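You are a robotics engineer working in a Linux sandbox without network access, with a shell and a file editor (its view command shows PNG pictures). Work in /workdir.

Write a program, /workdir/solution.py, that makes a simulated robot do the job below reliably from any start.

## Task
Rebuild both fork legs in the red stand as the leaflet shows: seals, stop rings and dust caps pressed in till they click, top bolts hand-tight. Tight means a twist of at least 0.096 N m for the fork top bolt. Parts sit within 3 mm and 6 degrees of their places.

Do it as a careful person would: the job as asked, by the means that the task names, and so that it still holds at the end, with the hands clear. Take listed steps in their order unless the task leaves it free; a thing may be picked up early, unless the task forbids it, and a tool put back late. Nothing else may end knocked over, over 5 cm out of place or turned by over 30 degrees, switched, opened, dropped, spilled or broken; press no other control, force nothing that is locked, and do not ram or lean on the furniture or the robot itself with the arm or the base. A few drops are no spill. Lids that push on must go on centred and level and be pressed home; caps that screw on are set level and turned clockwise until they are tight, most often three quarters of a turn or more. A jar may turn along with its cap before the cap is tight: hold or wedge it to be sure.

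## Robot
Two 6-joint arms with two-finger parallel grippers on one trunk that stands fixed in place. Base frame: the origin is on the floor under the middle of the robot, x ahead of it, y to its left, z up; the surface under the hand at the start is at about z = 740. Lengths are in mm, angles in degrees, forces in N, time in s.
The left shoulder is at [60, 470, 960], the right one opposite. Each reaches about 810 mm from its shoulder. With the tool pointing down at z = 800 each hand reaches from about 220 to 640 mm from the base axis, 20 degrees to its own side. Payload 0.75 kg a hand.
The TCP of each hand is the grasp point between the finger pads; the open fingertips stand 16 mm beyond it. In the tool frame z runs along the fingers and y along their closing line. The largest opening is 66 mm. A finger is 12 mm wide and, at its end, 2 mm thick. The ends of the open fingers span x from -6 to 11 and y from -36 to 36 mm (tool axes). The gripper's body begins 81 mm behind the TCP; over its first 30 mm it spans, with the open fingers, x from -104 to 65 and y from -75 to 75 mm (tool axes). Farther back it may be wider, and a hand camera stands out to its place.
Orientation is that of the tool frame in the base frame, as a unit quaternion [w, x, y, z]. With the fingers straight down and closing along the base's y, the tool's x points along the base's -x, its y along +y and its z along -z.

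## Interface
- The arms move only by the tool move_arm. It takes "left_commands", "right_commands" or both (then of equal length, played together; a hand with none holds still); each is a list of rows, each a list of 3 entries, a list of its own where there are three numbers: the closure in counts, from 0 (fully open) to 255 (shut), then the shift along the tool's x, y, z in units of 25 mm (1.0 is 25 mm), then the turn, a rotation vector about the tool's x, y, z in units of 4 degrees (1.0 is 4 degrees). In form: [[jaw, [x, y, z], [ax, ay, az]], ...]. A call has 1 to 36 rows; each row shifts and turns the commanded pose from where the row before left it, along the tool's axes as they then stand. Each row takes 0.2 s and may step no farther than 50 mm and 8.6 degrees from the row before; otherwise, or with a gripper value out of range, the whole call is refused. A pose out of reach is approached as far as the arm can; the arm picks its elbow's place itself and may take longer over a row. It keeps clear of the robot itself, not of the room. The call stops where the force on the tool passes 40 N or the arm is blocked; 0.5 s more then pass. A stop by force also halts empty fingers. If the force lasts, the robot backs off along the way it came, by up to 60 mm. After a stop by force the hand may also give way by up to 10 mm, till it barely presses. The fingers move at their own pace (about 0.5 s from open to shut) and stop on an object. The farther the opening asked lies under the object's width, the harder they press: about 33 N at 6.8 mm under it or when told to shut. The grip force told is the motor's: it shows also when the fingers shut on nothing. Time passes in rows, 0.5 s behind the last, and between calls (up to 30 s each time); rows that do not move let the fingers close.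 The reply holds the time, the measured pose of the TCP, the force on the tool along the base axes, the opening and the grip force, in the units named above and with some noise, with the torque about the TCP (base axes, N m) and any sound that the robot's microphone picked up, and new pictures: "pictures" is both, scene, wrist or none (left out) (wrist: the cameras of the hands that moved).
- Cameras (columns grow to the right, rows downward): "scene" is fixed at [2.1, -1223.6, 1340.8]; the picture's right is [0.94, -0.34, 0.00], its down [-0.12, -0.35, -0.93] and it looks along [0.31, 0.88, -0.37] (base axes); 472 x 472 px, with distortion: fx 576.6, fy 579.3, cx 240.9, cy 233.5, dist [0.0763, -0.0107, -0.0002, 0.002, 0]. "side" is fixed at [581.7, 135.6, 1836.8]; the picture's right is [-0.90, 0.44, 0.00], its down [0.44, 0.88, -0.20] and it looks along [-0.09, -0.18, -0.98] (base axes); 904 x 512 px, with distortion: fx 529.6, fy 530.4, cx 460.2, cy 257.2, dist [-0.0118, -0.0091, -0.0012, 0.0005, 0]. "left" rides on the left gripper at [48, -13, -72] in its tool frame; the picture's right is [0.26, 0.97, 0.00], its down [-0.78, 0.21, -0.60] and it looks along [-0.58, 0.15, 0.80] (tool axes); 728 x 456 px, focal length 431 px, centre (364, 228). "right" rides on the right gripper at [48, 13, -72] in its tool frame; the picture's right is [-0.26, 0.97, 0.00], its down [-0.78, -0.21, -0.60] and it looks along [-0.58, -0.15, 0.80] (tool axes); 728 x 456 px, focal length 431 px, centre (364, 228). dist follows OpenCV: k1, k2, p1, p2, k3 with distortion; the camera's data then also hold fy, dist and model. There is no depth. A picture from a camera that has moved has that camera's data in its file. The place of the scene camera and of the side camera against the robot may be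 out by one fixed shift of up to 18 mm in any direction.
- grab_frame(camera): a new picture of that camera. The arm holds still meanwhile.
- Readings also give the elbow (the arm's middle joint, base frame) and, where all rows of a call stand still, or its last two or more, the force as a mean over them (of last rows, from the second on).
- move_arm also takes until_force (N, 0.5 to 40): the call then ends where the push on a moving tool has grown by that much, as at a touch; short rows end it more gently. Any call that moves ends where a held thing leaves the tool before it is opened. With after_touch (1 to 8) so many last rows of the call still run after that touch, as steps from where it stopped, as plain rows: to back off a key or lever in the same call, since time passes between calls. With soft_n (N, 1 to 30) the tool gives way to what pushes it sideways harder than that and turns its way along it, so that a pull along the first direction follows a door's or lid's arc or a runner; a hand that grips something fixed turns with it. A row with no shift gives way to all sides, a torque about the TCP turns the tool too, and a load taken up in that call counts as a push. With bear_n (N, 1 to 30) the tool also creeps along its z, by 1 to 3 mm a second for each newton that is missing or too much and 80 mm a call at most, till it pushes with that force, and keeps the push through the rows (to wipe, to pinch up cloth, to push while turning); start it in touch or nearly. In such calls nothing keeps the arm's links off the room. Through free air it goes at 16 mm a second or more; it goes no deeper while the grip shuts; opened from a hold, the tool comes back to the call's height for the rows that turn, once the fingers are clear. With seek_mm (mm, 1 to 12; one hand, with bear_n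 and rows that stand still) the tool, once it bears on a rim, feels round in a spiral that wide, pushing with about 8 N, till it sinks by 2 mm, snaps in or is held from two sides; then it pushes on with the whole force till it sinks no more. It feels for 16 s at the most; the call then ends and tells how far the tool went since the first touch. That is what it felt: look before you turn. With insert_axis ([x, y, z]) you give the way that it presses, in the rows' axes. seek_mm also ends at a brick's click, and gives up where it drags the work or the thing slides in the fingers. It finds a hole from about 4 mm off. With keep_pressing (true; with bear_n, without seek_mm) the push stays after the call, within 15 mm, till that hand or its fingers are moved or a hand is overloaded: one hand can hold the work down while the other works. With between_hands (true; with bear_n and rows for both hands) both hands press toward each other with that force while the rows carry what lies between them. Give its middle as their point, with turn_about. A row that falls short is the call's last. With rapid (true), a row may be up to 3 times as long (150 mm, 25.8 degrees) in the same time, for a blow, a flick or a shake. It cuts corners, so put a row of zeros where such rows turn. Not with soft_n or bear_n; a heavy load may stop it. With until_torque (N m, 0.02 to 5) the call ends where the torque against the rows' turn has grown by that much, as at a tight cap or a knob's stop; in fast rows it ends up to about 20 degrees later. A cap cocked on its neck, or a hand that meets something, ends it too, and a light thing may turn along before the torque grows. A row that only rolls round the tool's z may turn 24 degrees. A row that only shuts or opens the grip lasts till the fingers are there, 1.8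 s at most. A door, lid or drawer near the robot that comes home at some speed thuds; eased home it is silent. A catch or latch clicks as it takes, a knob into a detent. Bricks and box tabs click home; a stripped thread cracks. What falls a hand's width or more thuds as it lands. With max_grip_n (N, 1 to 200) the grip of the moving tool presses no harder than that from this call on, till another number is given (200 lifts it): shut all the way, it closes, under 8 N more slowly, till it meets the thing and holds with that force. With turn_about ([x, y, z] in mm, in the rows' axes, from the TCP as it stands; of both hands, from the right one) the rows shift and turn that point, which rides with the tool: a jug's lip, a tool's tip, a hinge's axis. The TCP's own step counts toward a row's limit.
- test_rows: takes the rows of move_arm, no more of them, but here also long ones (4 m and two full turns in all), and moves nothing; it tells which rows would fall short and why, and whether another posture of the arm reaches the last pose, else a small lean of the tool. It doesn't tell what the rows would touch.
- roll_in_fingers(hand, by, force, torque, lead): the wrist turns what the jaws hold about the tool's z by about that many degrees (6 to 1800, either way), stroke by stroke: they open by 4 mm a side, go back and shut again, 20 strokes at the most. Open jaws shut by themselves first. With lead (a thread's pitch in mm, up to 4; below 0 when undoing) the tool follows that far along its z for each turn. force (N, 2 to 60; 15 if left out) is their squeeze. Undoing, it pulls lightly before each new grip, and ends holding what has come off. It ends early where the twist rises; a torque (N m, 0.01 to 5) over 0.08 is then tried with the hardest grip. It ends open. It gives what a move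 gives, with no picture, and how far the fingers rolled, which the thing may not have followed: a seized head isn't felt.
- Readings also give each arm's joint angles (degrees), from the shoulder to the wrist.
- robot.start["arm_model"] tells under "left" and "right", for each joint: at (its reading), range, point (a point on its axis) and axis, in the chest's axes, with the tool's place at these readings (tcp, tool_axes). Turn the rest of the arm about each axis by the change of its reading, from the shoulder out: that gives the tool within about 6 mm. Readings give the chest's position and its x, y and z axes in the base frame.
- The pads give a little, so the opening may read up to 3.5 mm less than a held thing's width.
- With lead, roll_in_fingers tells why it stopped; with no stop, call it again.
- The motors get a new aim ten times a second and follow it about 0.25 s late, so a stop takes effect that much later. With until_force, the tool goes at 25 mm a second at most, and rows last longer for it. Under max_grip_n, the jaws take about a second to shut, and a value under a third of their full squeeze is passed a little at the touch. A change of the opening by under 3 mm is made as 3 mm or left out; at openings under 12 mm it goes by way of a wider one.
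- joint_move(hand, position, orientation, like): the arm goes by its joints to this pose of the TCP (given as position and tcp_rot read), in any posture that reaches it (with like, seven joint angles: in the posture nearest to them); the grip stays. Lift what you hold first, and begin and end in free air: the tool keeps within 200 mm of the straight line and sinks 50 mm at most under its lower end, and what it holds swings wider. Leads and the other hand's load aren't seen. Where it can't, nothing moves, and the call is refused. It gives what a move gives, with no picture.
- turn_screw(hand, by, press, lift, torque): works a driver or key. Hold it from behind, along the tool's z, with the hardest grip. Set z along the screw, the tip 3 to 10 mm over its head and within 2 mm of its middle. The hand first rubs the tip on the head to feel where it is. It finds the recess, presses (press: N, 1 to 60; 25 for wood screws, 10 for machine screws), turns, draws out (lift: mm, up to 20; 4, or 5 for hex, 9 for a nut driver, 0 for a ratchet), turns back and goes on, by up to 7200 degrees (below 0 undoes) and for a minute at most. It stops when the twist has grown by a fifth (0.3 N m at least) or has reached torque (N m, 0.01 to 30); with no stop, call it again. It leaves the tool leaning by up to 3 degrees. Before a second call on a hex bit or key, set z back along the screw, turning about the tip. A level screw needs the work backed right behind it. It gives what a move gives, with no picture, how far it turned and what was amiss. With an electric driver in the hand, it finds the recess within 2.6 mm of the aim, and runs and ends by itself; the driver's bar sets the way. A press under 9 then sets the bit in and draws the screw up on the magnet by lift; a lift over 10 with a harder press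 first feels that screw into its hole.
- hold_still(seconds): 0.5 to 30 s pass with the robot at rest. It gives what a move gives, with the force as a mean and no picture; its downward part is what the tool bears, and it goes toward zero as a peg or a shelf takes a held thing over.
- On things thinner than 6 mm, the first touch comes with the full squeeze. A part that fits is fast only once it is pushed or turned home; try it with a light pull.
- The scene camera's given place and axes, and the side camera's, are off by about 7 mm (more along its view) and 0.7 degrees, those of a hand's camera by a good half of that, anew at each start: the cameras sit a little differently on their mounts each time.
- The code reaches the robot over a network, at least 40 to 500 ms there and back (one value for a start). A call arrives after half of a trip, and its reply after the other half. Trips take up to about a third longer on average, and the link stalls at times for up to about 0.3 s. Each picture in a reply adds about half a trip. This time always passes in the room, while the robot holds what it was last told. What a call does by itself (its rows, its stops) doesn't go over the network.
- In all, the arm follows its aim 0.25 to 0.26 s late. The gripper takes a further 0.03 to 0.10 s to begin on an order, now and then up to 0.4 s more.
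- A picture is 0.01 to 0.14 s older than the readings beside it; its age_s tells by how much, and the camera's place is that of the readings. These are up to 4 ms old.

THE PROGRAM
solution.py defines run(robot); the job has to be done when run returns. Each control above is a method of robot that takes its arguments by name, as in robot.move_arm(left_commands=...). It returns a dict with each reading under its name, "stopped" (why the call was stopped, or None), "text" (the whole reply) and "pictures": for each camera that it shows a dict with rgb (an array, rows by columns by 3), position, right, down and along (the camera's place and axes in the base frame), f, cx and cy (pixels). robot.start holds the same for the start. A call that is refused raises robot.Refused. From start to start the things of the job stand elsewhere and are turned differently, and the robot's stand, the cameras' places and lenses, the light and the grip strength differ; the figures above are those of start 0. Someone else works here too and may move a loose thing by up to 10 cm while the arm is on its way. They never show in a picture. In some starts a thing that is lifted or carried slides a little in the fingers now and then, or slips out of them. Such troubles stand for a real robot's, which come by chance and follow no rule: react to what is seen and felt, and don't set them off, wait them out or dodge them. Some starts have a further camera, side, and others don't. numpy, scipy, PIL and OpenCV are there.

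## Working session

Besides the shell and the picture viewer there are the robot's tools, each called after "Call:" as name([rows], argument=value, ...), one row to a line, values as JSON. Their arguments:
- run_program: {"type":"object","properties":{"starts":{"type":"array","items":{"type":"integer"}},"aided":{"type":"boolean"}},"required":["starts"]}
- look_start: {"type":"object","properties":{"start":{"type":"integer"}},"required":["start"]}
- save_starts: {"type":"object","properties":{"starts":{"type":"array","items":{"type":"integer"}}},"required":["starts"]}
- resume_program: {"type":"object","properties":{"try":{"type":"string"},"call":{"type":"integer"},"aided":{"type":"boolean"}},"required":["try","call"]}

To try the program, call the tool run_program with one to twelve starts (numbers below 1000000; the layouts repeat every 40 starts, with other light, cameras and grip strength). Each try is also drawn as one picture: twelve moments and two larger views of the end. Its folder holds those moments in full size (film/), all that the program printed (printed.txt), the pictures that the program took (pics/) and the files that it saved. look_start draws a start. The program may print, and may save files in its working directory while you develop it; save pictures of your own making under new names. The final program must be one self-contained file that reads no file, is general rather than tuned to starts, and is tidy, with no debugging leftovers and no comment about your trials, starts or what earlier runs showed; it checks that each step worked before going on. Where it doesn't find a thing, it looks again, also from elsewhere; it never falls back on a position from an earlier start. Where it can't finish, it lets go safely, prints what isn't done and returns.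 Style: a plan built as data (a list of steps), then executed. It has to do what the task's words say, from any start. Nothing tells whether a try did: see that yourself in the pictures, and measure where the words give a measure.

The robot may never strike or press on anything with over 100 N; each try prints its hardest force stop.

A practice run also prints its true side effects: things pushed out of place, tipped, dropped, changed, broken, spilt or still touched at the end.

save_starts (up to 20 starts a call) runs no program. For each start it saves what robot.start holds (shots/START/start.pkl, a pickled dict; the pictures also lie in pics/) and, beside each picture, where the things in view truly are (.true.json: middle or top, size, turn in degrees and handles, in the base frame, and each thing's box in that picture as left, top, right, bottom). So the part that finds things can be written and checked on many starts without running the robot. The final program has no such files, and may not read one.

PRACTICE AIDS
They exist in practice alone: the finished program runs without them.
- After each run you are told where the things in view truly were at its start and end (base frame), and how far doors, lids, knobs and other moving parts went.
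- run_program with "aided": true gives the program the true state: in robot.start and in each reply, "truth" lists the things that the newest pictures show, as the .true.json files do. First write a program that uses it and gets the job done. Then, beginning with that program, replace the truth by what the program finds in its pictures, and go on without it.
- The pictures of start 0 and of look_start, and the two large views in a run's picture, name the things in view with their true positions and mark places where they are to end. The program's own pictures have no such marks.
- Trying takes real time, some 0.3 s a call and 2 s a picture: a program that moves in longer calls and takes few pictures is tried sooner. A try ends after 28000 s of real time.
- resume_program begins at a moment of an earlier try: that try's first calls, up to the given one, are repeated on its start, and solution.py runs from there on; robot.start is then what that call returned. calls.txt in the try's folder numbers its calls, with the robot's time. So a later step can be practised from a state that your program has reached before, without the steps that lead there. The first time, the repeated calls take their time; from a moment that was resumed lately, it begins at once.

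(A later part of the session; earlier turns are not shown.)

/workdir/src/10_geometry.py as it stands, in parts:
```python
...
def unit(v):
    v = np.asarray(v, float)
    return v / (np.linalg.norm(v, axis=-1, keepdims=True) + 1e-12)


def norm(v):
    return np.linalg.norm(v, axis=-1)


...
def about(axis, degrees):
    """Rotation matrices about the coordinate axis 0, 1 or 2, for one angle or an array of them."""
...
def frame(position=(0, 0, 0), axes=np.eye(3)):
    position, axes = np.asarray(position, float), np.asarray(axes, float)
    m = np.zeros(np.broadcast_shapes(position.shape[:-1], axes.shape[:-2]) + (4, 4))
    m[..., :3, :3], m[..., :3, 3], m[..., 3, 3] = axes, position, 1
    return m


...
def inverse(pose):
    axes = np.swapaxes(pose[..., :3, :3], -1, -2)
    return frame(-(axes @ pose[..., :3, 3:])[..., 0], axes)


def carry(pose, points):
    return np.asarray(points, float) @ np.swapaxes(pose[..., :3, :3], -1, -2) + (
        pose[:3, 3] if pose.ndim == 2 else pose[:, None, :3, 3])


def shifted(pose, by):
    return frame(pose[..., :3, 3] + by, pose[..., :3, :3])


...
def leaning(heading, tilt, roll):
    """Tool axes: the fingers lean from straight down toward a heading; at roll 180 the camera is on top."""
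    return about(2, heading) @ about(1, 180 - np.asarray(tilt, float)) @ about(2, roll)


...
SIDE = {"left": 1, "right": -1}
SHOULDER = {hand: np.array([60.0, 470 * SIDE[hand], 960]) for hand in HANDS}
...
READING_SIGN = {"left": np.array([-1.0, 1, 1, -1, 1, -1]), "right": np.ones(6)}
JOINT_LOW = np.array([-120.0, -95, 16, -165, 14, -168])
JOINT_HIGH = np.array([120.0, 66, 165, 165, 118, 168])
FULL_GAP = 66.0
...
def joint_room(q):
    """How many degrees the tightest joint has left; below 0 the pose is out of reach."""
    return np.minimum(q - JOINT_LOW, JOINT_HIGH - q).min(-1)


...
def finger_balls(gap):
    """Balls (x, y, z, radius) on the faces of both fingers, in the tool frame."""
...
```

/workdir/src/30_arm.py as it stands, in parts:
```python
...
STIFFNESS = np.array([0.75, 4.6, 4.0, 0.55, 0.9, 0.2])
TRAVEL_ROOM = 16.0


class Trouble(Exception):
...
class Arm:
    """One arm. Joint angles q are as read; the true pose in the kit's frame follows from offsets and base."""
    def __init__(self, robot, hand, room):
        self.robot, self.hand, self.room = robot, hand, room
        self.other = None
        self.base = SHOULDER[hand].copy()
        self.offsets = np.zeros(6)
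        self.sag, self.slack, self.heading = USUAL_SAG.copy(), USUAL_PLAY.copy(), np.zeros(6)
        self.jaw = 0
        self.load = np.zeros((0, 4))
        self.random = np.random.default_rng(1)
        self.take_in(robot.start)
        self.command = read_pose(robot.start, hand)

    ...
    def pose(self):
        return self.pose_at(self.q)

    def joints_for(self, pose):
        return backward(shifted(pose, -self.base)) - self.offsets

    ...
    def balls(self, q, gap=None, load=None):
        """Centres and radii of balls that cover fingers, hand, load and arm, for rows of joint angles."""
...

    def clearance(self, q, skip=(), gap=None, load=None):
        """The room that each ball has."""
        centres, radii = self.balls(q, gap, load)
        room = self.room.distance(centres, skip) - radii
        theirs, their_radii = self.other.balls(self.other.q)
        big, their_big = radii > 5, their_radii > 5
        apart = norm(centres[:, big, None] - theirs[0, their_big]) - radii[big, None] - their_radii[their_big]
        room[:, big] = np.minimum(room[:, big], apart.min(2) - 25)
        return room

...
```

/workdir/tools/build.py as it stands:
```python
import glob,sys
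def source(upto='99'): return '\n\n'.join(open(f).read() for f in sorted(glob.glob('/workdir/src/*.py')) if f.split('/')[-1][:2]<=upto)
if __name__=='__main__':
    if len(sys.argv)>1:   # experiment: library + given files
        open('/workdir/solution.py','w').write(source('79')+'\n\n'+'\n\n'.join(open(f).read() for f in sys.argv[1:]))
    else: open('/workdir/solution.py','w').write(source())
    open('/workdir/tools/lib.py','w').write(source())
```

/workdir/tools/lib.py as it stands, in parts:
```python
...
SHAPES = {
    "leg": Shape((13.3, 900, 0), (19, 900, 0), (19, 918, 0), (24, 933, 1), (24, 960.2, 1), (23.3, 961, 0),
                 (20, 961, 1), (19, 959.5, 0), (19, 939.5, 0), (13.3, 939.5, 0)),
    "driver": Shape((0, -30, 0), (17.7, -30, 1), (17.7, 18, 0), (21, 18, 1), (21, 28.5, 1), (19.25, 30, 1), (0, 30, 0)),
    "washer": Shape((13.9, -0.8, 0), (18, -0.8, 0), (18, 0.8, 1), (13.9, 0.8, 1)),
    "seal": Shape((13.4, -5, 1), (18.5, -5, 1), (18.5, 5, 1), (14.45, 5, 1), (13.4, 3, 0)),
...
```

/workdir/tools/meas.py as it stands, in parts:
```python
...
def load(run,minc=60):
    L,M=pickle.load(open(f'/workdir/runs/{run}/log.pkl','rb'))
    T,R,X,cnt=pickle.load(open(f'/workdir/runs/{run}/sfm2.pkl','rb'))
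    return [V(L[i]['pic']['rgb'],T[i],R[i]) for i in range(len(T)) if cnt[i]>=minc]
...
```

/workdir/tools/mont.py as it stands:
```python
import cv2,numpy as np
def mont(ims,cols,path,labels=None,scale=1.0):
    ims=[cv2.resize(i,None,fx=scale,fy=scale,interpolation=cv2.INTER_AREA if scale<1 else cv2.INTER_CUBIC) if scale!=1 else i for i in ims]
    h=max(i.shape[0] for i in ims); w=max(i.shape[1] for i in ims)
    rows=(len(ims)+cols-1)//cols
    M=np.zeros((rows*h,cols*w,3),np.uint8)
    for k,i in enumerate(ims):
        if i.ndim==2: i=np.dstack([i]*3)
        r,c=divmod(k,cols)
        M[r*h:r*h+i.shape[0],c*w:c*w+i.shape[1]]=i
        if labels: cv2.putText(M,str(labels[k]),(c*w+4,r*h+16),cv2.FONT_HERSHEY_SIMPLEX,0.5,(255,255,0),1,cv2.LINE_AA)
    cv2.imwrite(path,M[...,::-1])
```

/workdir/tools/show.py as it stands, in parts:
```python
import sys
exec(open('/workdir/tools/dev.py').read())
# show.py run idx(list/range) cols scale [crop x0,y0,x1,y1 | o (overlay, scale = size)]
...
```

```bash
cd /workdir
cat tools/ortho.py; cat > tools/layouts.py <<'E'
import json,glob,numpy as np
def truth(k):
    out=[]
    for f in sorted(glob.glob(f'/workdir/shots/{k}/pics/*.true.json')):
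        for t in json.load(open(f))['things']:
            if not any(o['name']==t['name'] and o['centre']==t['centre'] for o in out): out.append(t)
    return out
def kit(k):
    c=[x for x in truth(k) if 'chrome' in x['name']][0]['centre']; return np.array([c[0]-564,c[1]-(225 if c[1]>0 else -225),c[2]-768.])
E
cat > /tmp/t.py <<'E'
import sys,pickle,cv2,numpy as np
sys.path.insert(0,'/workdir/tools')
from layouts import *; from mont import mont
out=[];lab=[]
for k in range(40):
    st=pickle.load(open(f'/workdir/shots/{k}/start.pkl','rb'))
    if k<40 and (np.abs(np.array(st['chest position'])-[0,0,960]).max()>.5 or abs(kit(k)[2])>0): print(k,st['chest position'],kit(k))
    if 'side' not in st['pictures'] or len(out)>=8: continue
    p=st['pictures']['side']; d=kit(k)
    xs,ys=np.meshgrid(np.arange(950,150,-2.2),np.arange(600,-600,-2.2),indexing='ij'); P=np.stack([xs,ys,np.full_like(xs,745)],-1)+d-p['position']
    c=P@np.array([p['right'],p['down'],p['along']]).T; uv=(c[...,:2]/c[...,2:]*p['f']+[p['cx'],p['cy']]).astype(np.float32)
    out.append(cv2.remap(p['rgb'],uv,None,cv2.INTER_LINEAR)); lab.append(f'{k} {d}')
mont(out,3,'/workdir/view/a.png',lab)
E
OMP_NUM_THREADS=1 timeout 100 python3 /tmp/t.py
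```

```text
import sys; sys.path.insert(0,'/workdir/tools')
from meas import *
def ortho(v,o,ex,ey,w,h,res):
    u,t=np.meshgrid(np.arange(0,w,res),np.arange(0,h,res)); P=np.array(o,float)+u[...,None]*np.array(ex)+t[...,None]*np.array(ey)
    uv=proj(v.T-[0,0,1.1],v.R,P.reshape(-1,3)).reshape(u.shape+(2,)).astype(np.float32); im=cv2.remap(v.rgb,uv[...,0],uv[...,1],cv2.INTER_CUBIC)
    im[((P-v.T)@v.R[:,2])<10]=0
    return im
def best(V,p,n,dirn=None):
    sc=[]
    for v in V:
        uv=proj(v.T,v.R,np.array([p],float))[0]; d=np.array(p)-v.T
        ok=d@v.R[:,2]>0 and 60<uv[0]<670 and 20<uv[1]<(150 if not 250<uv[0]<480 else 400)
        sc.append(np.linalg.norm(d)*(1 if dirn is None else 1/max(.05,-(d@dirn)/np.linalg.norm(d))**2) if ok else 1e9)
    return [V[i] for i in np.argsort(sc)[:n] if sc[i]<1e9]
def grid(im,o1,o2,res,s1=1,s2=1,step=10):
    for k in range(0,int(im.shape[1]*res),step): cv2.line(im,(int(k/res),0),(int(k/res),6),(255,255,0)); k%(2*step) or cv2.putText(im,str(o1+s1*k),(int(k/res)-10,18),0,.35,(255,255,0))
    for k in range(0,int(im.shape[0]*res),step): cv2.line(im,(0,int(k/res)),(6,int(k/res)),(255,255,0)); cv2.putText(im,str(o2+s2*k),(8,int(k/res)+4),0,.35,(255,255,0))
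    return im
```

View /workdir/view/a.png

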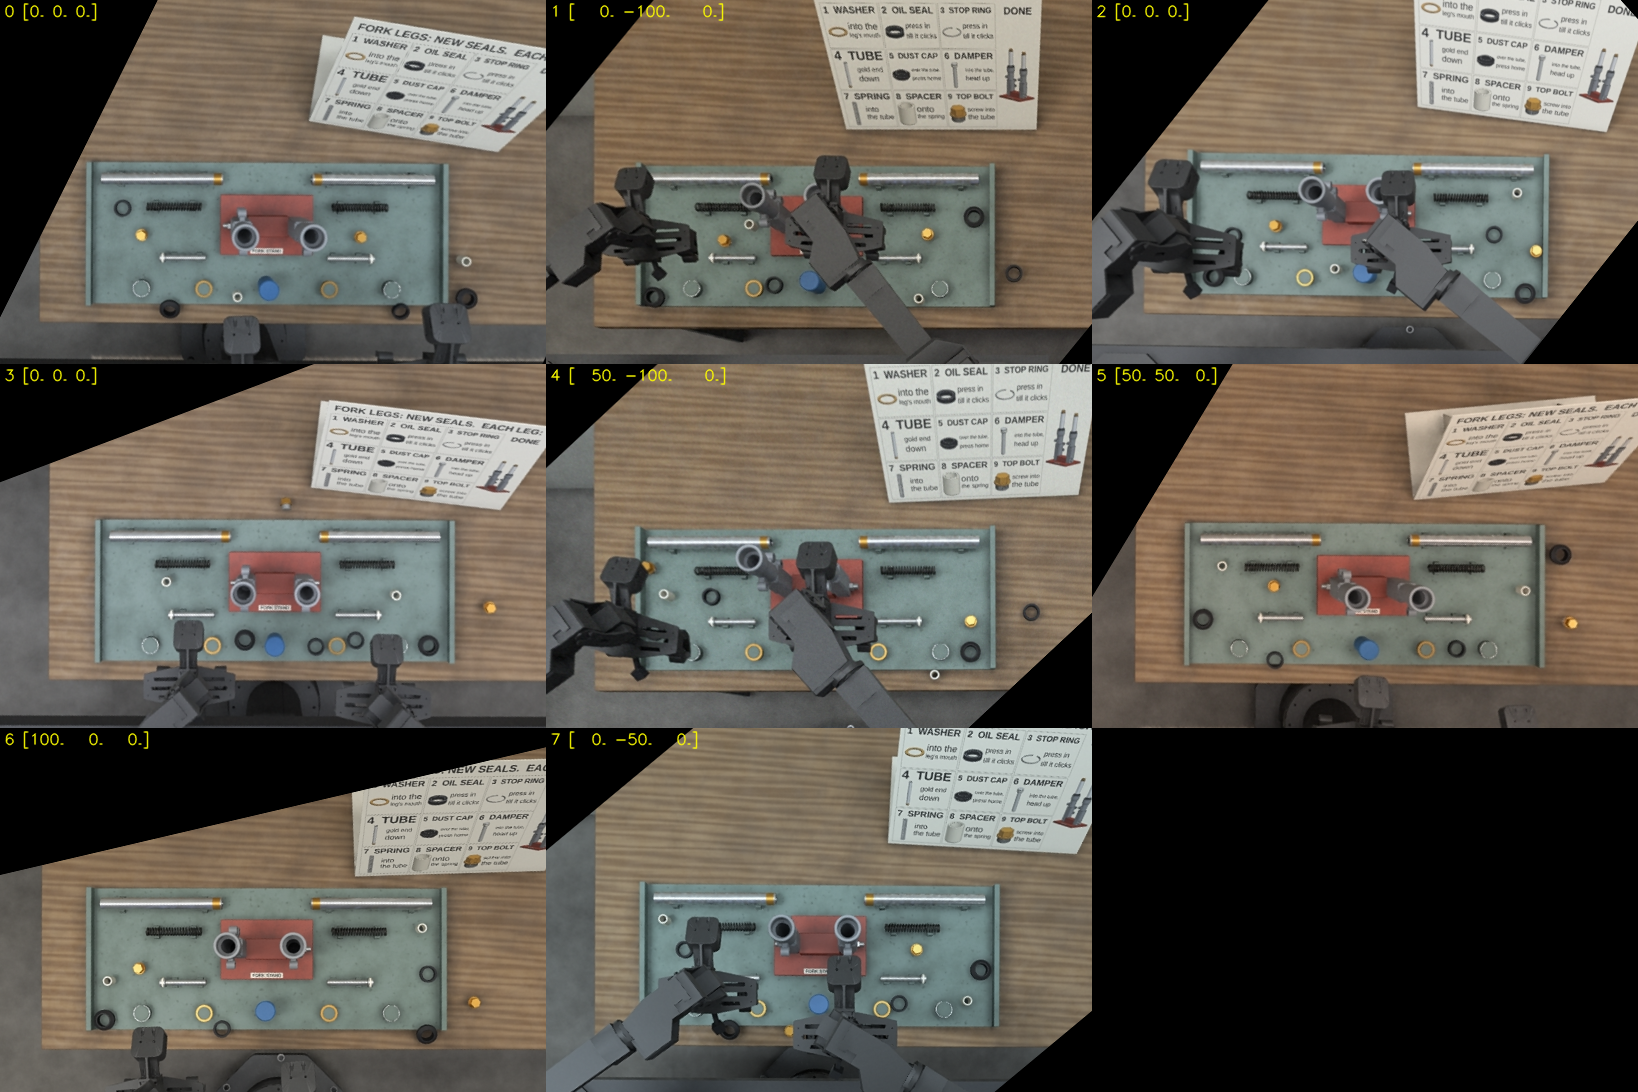

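```bash
cd /workdir; cat > src/20_world.py <<'E'
# ---------------------------------------------------------------------------------------------------- the kit

TABLE, TRAY, RIM, TUBE_TOP = 740.0, 749.0, 961.0, 1066.0
TRAY_LOW, TRAY_HIGH = np.array([290.0, -380]), np.array([600.0, 380])
LEG = {hand: np.array([465.0, 60 * SIDE[hand], 0]) for hand in HANDS}
HOLDERS = {"washer": (327, 135, 763.8), "ring": (327, 270, 763.8), "damper": (394, 180, 761), "spring": (504, 200, 764),
           "tube": (564, 225, 768)}
DRIVER_HOME = np.array([335.0, 0, 779])

# Boxes as (least x, most x, least y, most y, top); those of the second list stand on both sides of the stand.
BOXES = [(150, 1300, -1000, 1000, TABLE), (290, 600, -380, 380, TRAY), (400, 530, -100, 100, 761),
         (440, 490, -98, 98, 800), (420, 510, -78, 78, 915),
         (622, 900, -700, -45, 780), (640, 900, -700, -45, 840), (667, 900, -700, -45, 900), (695, 900, -700, -45, 1015)]
PAIRED_BOXES = [(290, 600, 380, 390, 767), (382, 406, 139, 151, 758), (382, 406, 194, 206, 758), (490, 518, 154, 166, 760),
                (490, 518, 234, 246, 760), (547, 581, 129, 141, 763), (547, 581, 309, 321, 763)]
BOXES += PAIRED_BOXES + [(x0, x1, -y1, -y0, top) for x0, x1, y0, y1, top in PAIRED_BOXES]


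def floor_at(xy):
    return np.where(np.all((xy[..., :2] > TRAY_LOW) & (xy[..., :2] < TRAY_HIGH), -1), TRAY, TABLE)


def holder_pose(kind, hand):
    """Where the kit keeps a part: rings flat on their posts, rods level with their tops pointing outward."""
    return frame(np.multiply(HOLDERS[kind], [1, SIDE[hand], 1]), about(0, 0 if kind in ("washer", "ring") else -90 * SIDE[hand]))


@dataclass(eq=False)
class Part:
    kind: str
    pose: np.ndarray

    @property
    def shape(self):
        return SHAPES[self.kind]

    @property
    def place(self):
        return self.pose[:3, 3]


class Room:
    """What the arms have to keep clear of: boxes, upright columns and the loose parts."""
    FAR = 80.0

    def __init__(self):
        self.parts = []
        self.columns = {(hand, "leg"): (LEG[hand], 24, RIM) for hand in HANDS}
        self.columns.update({(hand, kind): (holder_pose(kind, hand)[:3, 3], SHAPES[kind].radius - 1, 762)
                             for hand in HANDS for kind in ("washer", "ring")})
        self.put_robot(np.zeros(3))

    def put_robot(self, origin):
        self.boxes = BOXES + [(origin[0] - 300, origin[0] + 180, origin[1] - 640, origin[1] + 640, 828)]
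        self.columns.update({(hand, "foot"): (origin + SHOULDER[hand], 100, 900) for hand in HANDS})

    def distance(self, points, skip=()):
        """Distance of each point from the nearest thing, up to FAR."""
        flat = points.reshape(-1, 3).astype(np.float32)
        order = np.argsort(flat[:, 2])
        x, y, z = flat[order].T.copy()
        nearest = np.full(len(z), self.FAR, np.float32)

        def meet(count, *gaps):
            outside = np.sqrt(sum(np.maximum(gap, 0) ** 2 for gap in gaps))
            nearest[:count] = np.minimum(nearest[:count], outside + np.minimum(np.maximum.reduce(gaps), 0))

        for x0, x1, y0, y1, top in self.boxes:
            n = np.searchsorted(z, top + self.FAR)
            meet(n, np.maximum(x0 - x[:n], x[:n] - x1), np.maximum(y0 - y[:n], y[:n] - y1), z[:n] - top)
        for name, (centre, radius, top) in self.columns.items():
            n = np.searchsorted(z, top + self.FAR) * (name not in skip)
            meet(n, np.hypot(x[:n] - centre[0], y[:n] - centre[1]) - radius, z[:n] - top)
        for part in self.parts:
            n = np.searchsorted(z, part.place[2] + 30 + self.FAR) * (part not in skip)
            local = carry(inverse(part.pose), flat[order[:n]])
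            meet(n, norm(local[:, :2]) - part.shape.radius, np.abs(local[:, 2]) - part.shape.top)
        result = np.empty_like(nearest)
        result[order] = nearest
        return result.reshape(points.shape[:-1])
E
cat > src/65_grasps.py <<'E'
# ---------------------------------------------------------------------------------------------------- choosing grasps

@dataclass(frozen=True)
class Handling:
    """How a kind of part is held. Heights are those of the lowest fingertip corner along the part's own axis."""
    width: float
    heights: tuple
    ahead: float
    tilt: float
    gap: float = 0.0
    force: float = 200.0
    either_end: bool = False


HANDLING = {
    "washer": Handling(36, (-2.5,), 1, 40, force=15, either_end=True),
    "seal": Handling(37, (-1.5,), 2, 45, gap=33),
    "ring": Handling(36, (-2.5,), 1, 40, force=12, either_end=True),
    "driver": Handling(35.4, (-14,), 6, 55),
    "tube": Handling(26, (-8, -25, 15, 45), 6, 62),
    "cap": Handling(45, (-3,), 3, 52, gap=41.5),
    "damper": Handling(20.6, (39.5,), 3.5, 60),
    "spring": Handling(19, (8, -10), 5.5, 60, either_end=True),
    "spacer": Handling(20, (0,), 2, 52, either_end=True),
    "bolt": Handling(22.4, (3,), 1, 55),
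}
TILTS = np.arange(34, 91, 4)
LOWEST_CORNER = {0: np.array([8.49, 0, 15.84]), 180: np.array([-1.27, 0, 15.84])}
FINGERS = len(finger_balls(0))
HOVER, ENTRY = 35.0, 80.0


def grasp(tilt, roll, height, ahead):
    """The tool's pose in a part's frame, with its lowest fingertip corner at that height, a little past the axis."""
    axes = leaning(0, tilt, roll)
    return frame(np.array([ahead, 0, height]) - axes @ LOWEST_CORNER[roll], axes)


def turned_about(pose, angles):
    """A pose turned about its own z by each of the angles."""
    return pose @ frame(np.zeros(3), about(2, np.asarray(angles, float)))


def drawn_back(pose, distance):
    """A tool pose drawn back along its fingers and a little upward."""
    return shifted(pose, distance * unit(0.4 * Z - pose[..., :3, 2]))


def posture_cost(q):
    """Postures near a joint's end, with the elbow stretched or the wrist straight, are less exact."""
    room = joint_room(q)
    return np.where(room < 0, np.inf, 0.25 * np.maximum(12 - room, 0) + (np.maximum(75 - q[..., 2], 0) / 18) ** 2
                    + (np.maximum(32 - q[..., 4], 0) / 10) ** 2)


def crowding_cost(clear, fingers, body):
    """Grows as the fingers and the rest of the arm come near to things, and is infinite under the given least room."""
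    near, rest = clear[:, :FINGERS].min(1) - fingers, clear[:, FINGERS:].min(1) - body
    return np.where((near < 0) | (rest < 0), np.inf, np.maximum(3 - near, 0) ** 2 / 3 + np.maximum(10 - rest, 0) ** 2 / 30)


def pose_costs(arm, stages, gap, skip=(), fingers=1.0, body=3.0, given=0.0):
    """The cost of each of many ways, each given as a few tool poses that the arm has to pass."""
    joints = [arm.joints_for(poses) for poses in stages]
    cost = given + posture_cost(joints[0])
    for q in joints[1:]:
        cost = np.where((joint_room(q) < -2) | (np.abs(q - joints[0]).max(-1) > 60), np.inf, cost)
    crowding = np.zeros(cost.shape)
    for q in joints:
        open_ways = np.isfinite(cost + crowding)
        if open_ways.any():
            clear = arm.clearance(q[open_ways], skip, gap, NO_LOAD, alone=True)
            crowding[open_ways] = np.maximum(crowding[open_ways], crowding_cost(clear, fingers, body))
    return cost + crowding


def grasps_of(kind):
    """The ways to hold a kind of part, and how much each differs from the best way."""
    handling = HANDLING[kind]
    ways = list(itertools.product(TILTS, (0, 180), handling.heights))
    camera_below = -1.0 if kind == "bolt" else 2.5
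    return (np.array([grasp(tilt, roll, height, handling.ahead) for tilt, roll, height in ways]),
            np.array([((tilt - handling.tilt) / 14) ** 2 + camera_below * (roll == 0) + handling.heights.index(height)
                      for tilt, roll, height in ways]))


def set_down_costs(arm, kind, grasps, spot, skip=(), rise=25.0):
    """For each grasp and each heading: the tool's pose and its cost, with the part upright at a spot."""
    poses = turned_about(frame(spot), np.arange(0, 360, 6))[None] @ grasps[:, None]
    return poses, pose_costs(arm, [poses, shifted(poses, Z * rise)], min(FULL_GAP, HANDLING[kind].width + 12), skip)


@dataclass
class Pick:
    cost: float
    arm: "Arm"
    grasp: np.ndarray
    gap: float


def plan_pick(arm, part, grasps, costs):
    """The best way for an arm to take a part, given what each grasp costs later on."""
    handling, best = HANDLING[part.kind], Pick(np.inf, arm, None, 0.0)
    usable = np.isfinite(costs)
    angles = np.arange(0, 360, 7.5)
    turns = turned_about(np.eye(4), angles)
    turn_cost = np.abs(angles % 60 - 30) / -12 + 2.5 if part.kind == "bolt" else np.zeros(len(angles))
    if handling.either_end:
        turns, turn_cost = np.vstack([turns, frame(np.zeros(3), about(0, 180)) @ turns]), np.tile(turn_cost, 2)
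    held = turns[None] @ grasps[usable, None]
    poses = part.pose @ held
    given = costs[usable, None] + turn_cost + np.where(poses[..., 2, 2] > -0.2, np.inf, 0)
    if abs(part.pose[2, 2]) < 0.5:
        given = given + (np.degrees(np.arcsin(np.abs(poses[..., 2, 1]))) / 20) ** 2
    skip = [part] + [(hand, part.kind) for hand in HANDS]
    for extra, spare in ((0.0, 16), (2.0, 9)):
        if usable.any() and best.cost > given.min() + extra + 1:
            gap = min(FULL_GAP, handling.width + spare)
            stages = [poses, drawn_back(poses, HOVER / 2), drawn_back(poses, ENTRY), shifted(poses, Z * 45)]
            cost = pose_costs(arm, stages, gap, skip, given=given + extra)
            if cost.min() < best.cost:
                best = Pick(cost.min(), arm, held[np.unravel_index(cost.argmin(), cost.shape)], gap)
    return best
E
python3 - <<'E'
s=open('/workdir/src/30_arm.py').read()
s=s.replace('''TRAVEL_ROOM = 16.0
''','''TRAVEL_ROOM = 16.0
NO_LOAD = np.zeros((0, 4))
''').replace("self.load = np.zeros((0, 4))","self.load = NO_LOAD")
s=s.replace('''    def clearance(self, q, skip=(), gap=None, load=None):
        """The room that each ball has."""
        centres, radii = self.balls(q, gap, load)
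        room = self.room.distance(centres, skip) - radii
''','''    def clearance(self, q, skip=(), gap=None, load=None, alone=False):
        """The room that each ball has; alone leaves the other arm out."""
        centres, radii = self.balls(q, gap, load)
        room = self.room.distance(centres, skip) - radii
        if alone:
            return room
''')
open('/workdir/src/30_arm.py','w').write(s)
s=open('/workdir/src/10_geometry.py').read()
s=s.replace("JOINT_LOW = np.array([-120.0, -95, 16, -165, 14, -168])","JOINT_LOW = np.array([-120.0, -95, 24, -170, 9, -170])").replace("JOINT_HIGH = np.array([120.0, 66, 165, 165, 118, 168])","JOINT_HIGH = np.array([120.0, 66, 165, 170, 118, 170])")
open('/workdir/src/10_geometry.py','w').write(s)
E
python3 -c "
import pickle;s=pickle.load(open('/workdir/shots/0/start.pkl','rb'))
for j in s['arm_model']['right']['joints'] if 'joints' in s['arm_model']['right'] else [s['arm_model']['right']]: print(j)" | cut -c1-200
cat > tools/reach.py <<'E'
exec(open('/workdir/tools/dev.py').read())
from layouts import *
KIND={'spring spacer':'spacer','fork oil seal':'seal','fork dust cap':'cap','fork top bolt':'bolt'}
class FakeRobot: pass
def world(k):
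    r=FakeRobot(); r.start=pickle.load(open(f'/workdir/shots/{k}/start.pkl','rb')); room=Room(); d=kit(k); room.put_robot(-d); A={h:Arm(r,h,room) for h in HANDS}
    for h,o in zip(HANDS,HANDS[::-1]): A[h].other=A[o]; A[h].base=SHOULDER[h]-d-[4,0,0]
    room.parts=[Part(kind,holder_pose(kind,h)) for h in HANDS for kind in HOLDERS]+[Part('driver',frame(DRIVER_HOME))]
    for t in truth(k):
        if t['name'] in KIND:
            c=np.array(t['centre'])-d; R=np.eye(3)
            if t['tilt']>50: R=about(2,t['yaw']+90)@about(1,t['tilt'])
            elif t['tilt']>1: R=about(1,-t['tilt']) if c[0]<400 else about(1,t['tilt'])
            p=Part(KIND[t['name']],frame(c,R)); p.t=t; room.parts.append(p)
    return room,A
SPOT={'washer':RIM+5,'seal':RIM+6,'ring':RIM+5,'driver':RIM+20,'tube':RIM+133,'cap':TUBE_TOP+10,'damper':TUBE_TOP+53,'spring':TUBE_TOP+63,'spacer':TUBE_TOP+14,'bolt':TUBE_TOP+14}
if __name__=='__main__':
  for k in map(int,sys.argv[1:]):
    room,A=world(k); out=[]; t0=time.time(); C={}
    for p in room.parts:
        for h in HANDS:
            if p.kind!='driver' and p.place[1]*SIDE[h]<0: continue
            G,c=grasps_of(p.kind)
            if (h,p.kind) not in C: C[h,p.kind]=set_down_costs(A[h],p.kind,G,LEG[h]+Z*SPOT[p.kind],skip=[(h,'leg')])[1].min(1)
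            b=plan_pick(A[h],p,G,c+C[h,p.kind])
            if b.cost>9:
                free=plan_pick(A[h],p,G,c)
                out.append(f"{h[0]}-{p.kind}{p.place[:2].astype(int)}{'t%d'%p.t['tilt'] if hasattr(p,'t') and p.t['tilt'] else ''}:{b.cost:.0f}/{free.cost:.0f}")
    print(k,kit(k)[:2].astype(int),'%.0fs'%(time.time()-t0),' '.join(out),flush=True)
E
(OMP_NUM_THREADS=1 timeout 550 python3 tools/reach.py $(seq 0 19) > /tmp/a.txt 2>&1 &  OMP_NUM_THREADS=1 timeout 550 python3 tools/reach.py $(seq 20 39) > /tmp/b.txt 2>&1; wait); cat /tmp/a.txt /tmp/b.txt
```

```text
{'at': [50.06, 7.36, 0.0, 72.7, 0.05, 100.59, 50.0], 'range': [[-175.0, 175.0], [-104.0, 70.0], [0.0, 0.0], [2.0, 178.0], [-175.0, 175.0], [-105.0, 126.0], [-175.0, 175.0]], 'point': [[60.0, -470.0, -
0 [0 0] 11s 
1 [   0 -100] 10s 
2 [0 0] 11s 
3 [0 0] 10s r-bolt[633 -24]t108:inf/inf
4 [  50 -100] 8s 
5 [50 50] 9s 
6 [100   0] 8s 
7 [  0 -50] 11s 
8 [ 50 -50] 9s 
9 [  0 -50] 11s 
10 [150 -50] 6s l-spring[504 200]:14/12 l-tube[564 225]:20/18 r-tube[ 564 -225]:11/11
11 [  50 -100] 9s 
12 [ 50 -50] 9s 
13 [   0 -100] 10s 
14 [   0 -100] 10s 
15 [0 0] 11s 
16 [ 50 -50] 9s 
17 [  0 -50] 10s 
18 [0 0] 11s 
19 [ 0 50] 11s 
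20 [   0 -100] 10s 
21 [  50 -100] 8s 
22 [150 -50] 7s l-spring[504 200]:14/12 l-tube[564 225]:20/18 r-tube[ 564 -225]:11/11 l-spacer[426 298]:10/0
23 [0 0] 11s 
24 [50  0] 9s 
25 [0 0] 11s l-bolt[559  41]:9/9
26 [ 50 -50] 9s 
27 [100   0] 9s 
28 [100 -50] 9s l-tube[564 225]:9/9 r-spacer[ 622 -239]t90:inf/inf
29 [ 100 -100] 8s l-spring[504 200]:10/7 l-tube[564 225]:14/11
30 [100 -50] 8s l-tube[564 225]:9/9
31 [0 0] 11s 
32 [0 0] 11s 
33 [50 50] 9s 
34 [50 50] 9s l-bolt[631 294]t99:inf/inf
35 [100   0] 8s 
36 [0 0] 11s 
37 [   0 -100] 9s 
38 [  0 -50] 11s 
39 [50 50] 10s 
```

```bash
cd /workdir; ls runs/004_start0 runs/004_start42; cat tools/armfit.py | head -45; head -12 tools/meas.py
```

```text
runs/004_start0:
calls.txt
film
film.png
log.pkl
pics
printed.txt
sfm.pkl
sfm2.pkl
solution.py

runs/004_start42:
calls.txt
film
film.png
log.pkl
pics
printed.txt
sfm.pkl
sfm2.pkl
solution.py
import sys,pickle
sys.path.insert(0,'/workdir/tools')
from sfm import *
def frames(h,q):
    A=Rz(q[0]); B=A@Ry(q[1]); C=B@Ry(q[2]); D=C@Rz(q[3]); E=D@Ry(q[4]); R=E@Rz(q[5])
    e=SH[h]+B@[60,0,300]; w=e+C[:,2]*FO
    return [SH[h],SH[h],e,w,w,w],[A[:,2],A[:,1],B[:,1],C[:,2],D[:,1],E[:,2]],e,w,R
def grav(h,q):
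    o,a,e,w,R=frames(h,q)
    ms=[(0.79,1,SH[h]+(e-SH[h])*0.7),(0.32,2,e+(w-e)*0.35),(0.41,3,e+(w-e)*0.85),(0.12,4,w+R[:,2]*45),(0.75,5,w+R@[-8,0,100])]
    return np.array([sum(m*9.81e-3*np.cross(c-o[j],[0,0,-1])@a[j] for m,k,c in ms if k>=j) for j in range(6)])
if __name__=='__main__':
  for run in sys.argv[1:]:
    L,M=pickle.load(open(f'/workdir/runs/{run}/log.pkl','rb')); L=[l for l in L if l['tag']=='']
    T,R,X,cnt=pickle.load(open(f'/workdir/runs/{run}/sfm2.pkl','rb'))
    D=[]
    for i,l in enumerate(L):
        if cnt[i]<60: continue
        h=l['cam']; p,Rt=pose(l['r'],h); t0,r0=camof(l['pic'])
        D.append((h,i,qread(l['r'],h),Rt.T@(t0-p),Rt.T@r0,p,Rt,ik(h,*l['cmd'][h],near=qread(l['r'],h),lim=False)))
    CM={h:(np.mean([d[3] for d in D if d[0]==h],0),Rot.from_matrix([d[4] for d in D if d[0]==h]).mean().as_matrix()) for h in SH}
    print(CM, np.std([d[3] for d in D if d[0]=='left'],0))
    Q=[]
    for h,i,q,_,_,p,Rt,qc in D:
        t0,r0=camof(L[i]['pic']); Rr=r0@CM[h][1].T; pr=t0-Rr@CM[h][0]
        Q.append(ik(h,pr,Rr,near=q,lim=False))
    G=[grav(d[0],q) for d,q in zip(D,Q)]
    for mode in ('b','bg','bgs','bgd','bgsd'):
        def res(x,full=False):
            o=[]
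            for (h,i,_,_,_,_,_,qc),q,g in zip(D,Q,G):
                y=x[7:37] if h=='left' else x[37:]
                dq=y[:6]+('g' in mode)*y[12:18]*g+('s' in mode)*y[18:24]*np.tanh(g/0.05)+('d' in mode)*y[24:30]*(qc-q)
                p,Rt=fk(h,q+dq); t=p+Rt@(CM[h][0]+y[6:9]); r=Rt@CM[h][1]@rm(y[9:12])
                tt=rm(x[3:6])@(T[i]-[450,0,750])*(1+x[6]/100)+x[:3]+[450,0,750]
                o.append(np.r_[t-tt,rv(r@(rm(x[3:6])@R[i]).T)*4])
            if full: return np.array(o)
            return np.r_[np.ravel(o),x[:7]*0.2,x[7:]*0.1]
        f=least_squares(res,np.zeros(67),loss='soft_l1',f_scale=0.7,max_nfev=25)
        e=res(f.x,True); print(run,mode,'rms',np.sqrt((e**2).mean(0))/[1,1,1,4,4,4],'med',np.median(np.abs(e),0)/[1,1,1,4,4,4],'gauge',f.x[:7])
        if mode in('b','bg','bgsd'):
          for y in (f.x[7:37],f.x[37:]): print('    b',y[:6],'cam',y[6:12],'g',y[12:18],*(('s',y[18:24],'d',y[24:]) if 's' in mode else ()))
import sys,pickle,cv2
sys.path.insert(0,'/workdir/tools')
from gauge import *
from mont import mont
class V:
    def __init__(s,rgb,T,R):
        s.rgb=rgb; s.T=T; s.R=R; s.im=cv2.GaussianBlur(rgb.astype(np.float32),(0,0),0.6)
def load(run,minc=60):
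    L,M=pickle.load(open(f'/workdir/runs/{run}/log.pkl','rb'))
    T,R,X,cnt=pickle.load(open(f'/workdir/runs/{run}/sfm2.pkl','rb'))
    return [V(L[i]['pic']['rgb'],T[i],R[i]) for i in range(len(T)) if cnt[i]>=minc]
def profile(v,uv,n,reach):
```

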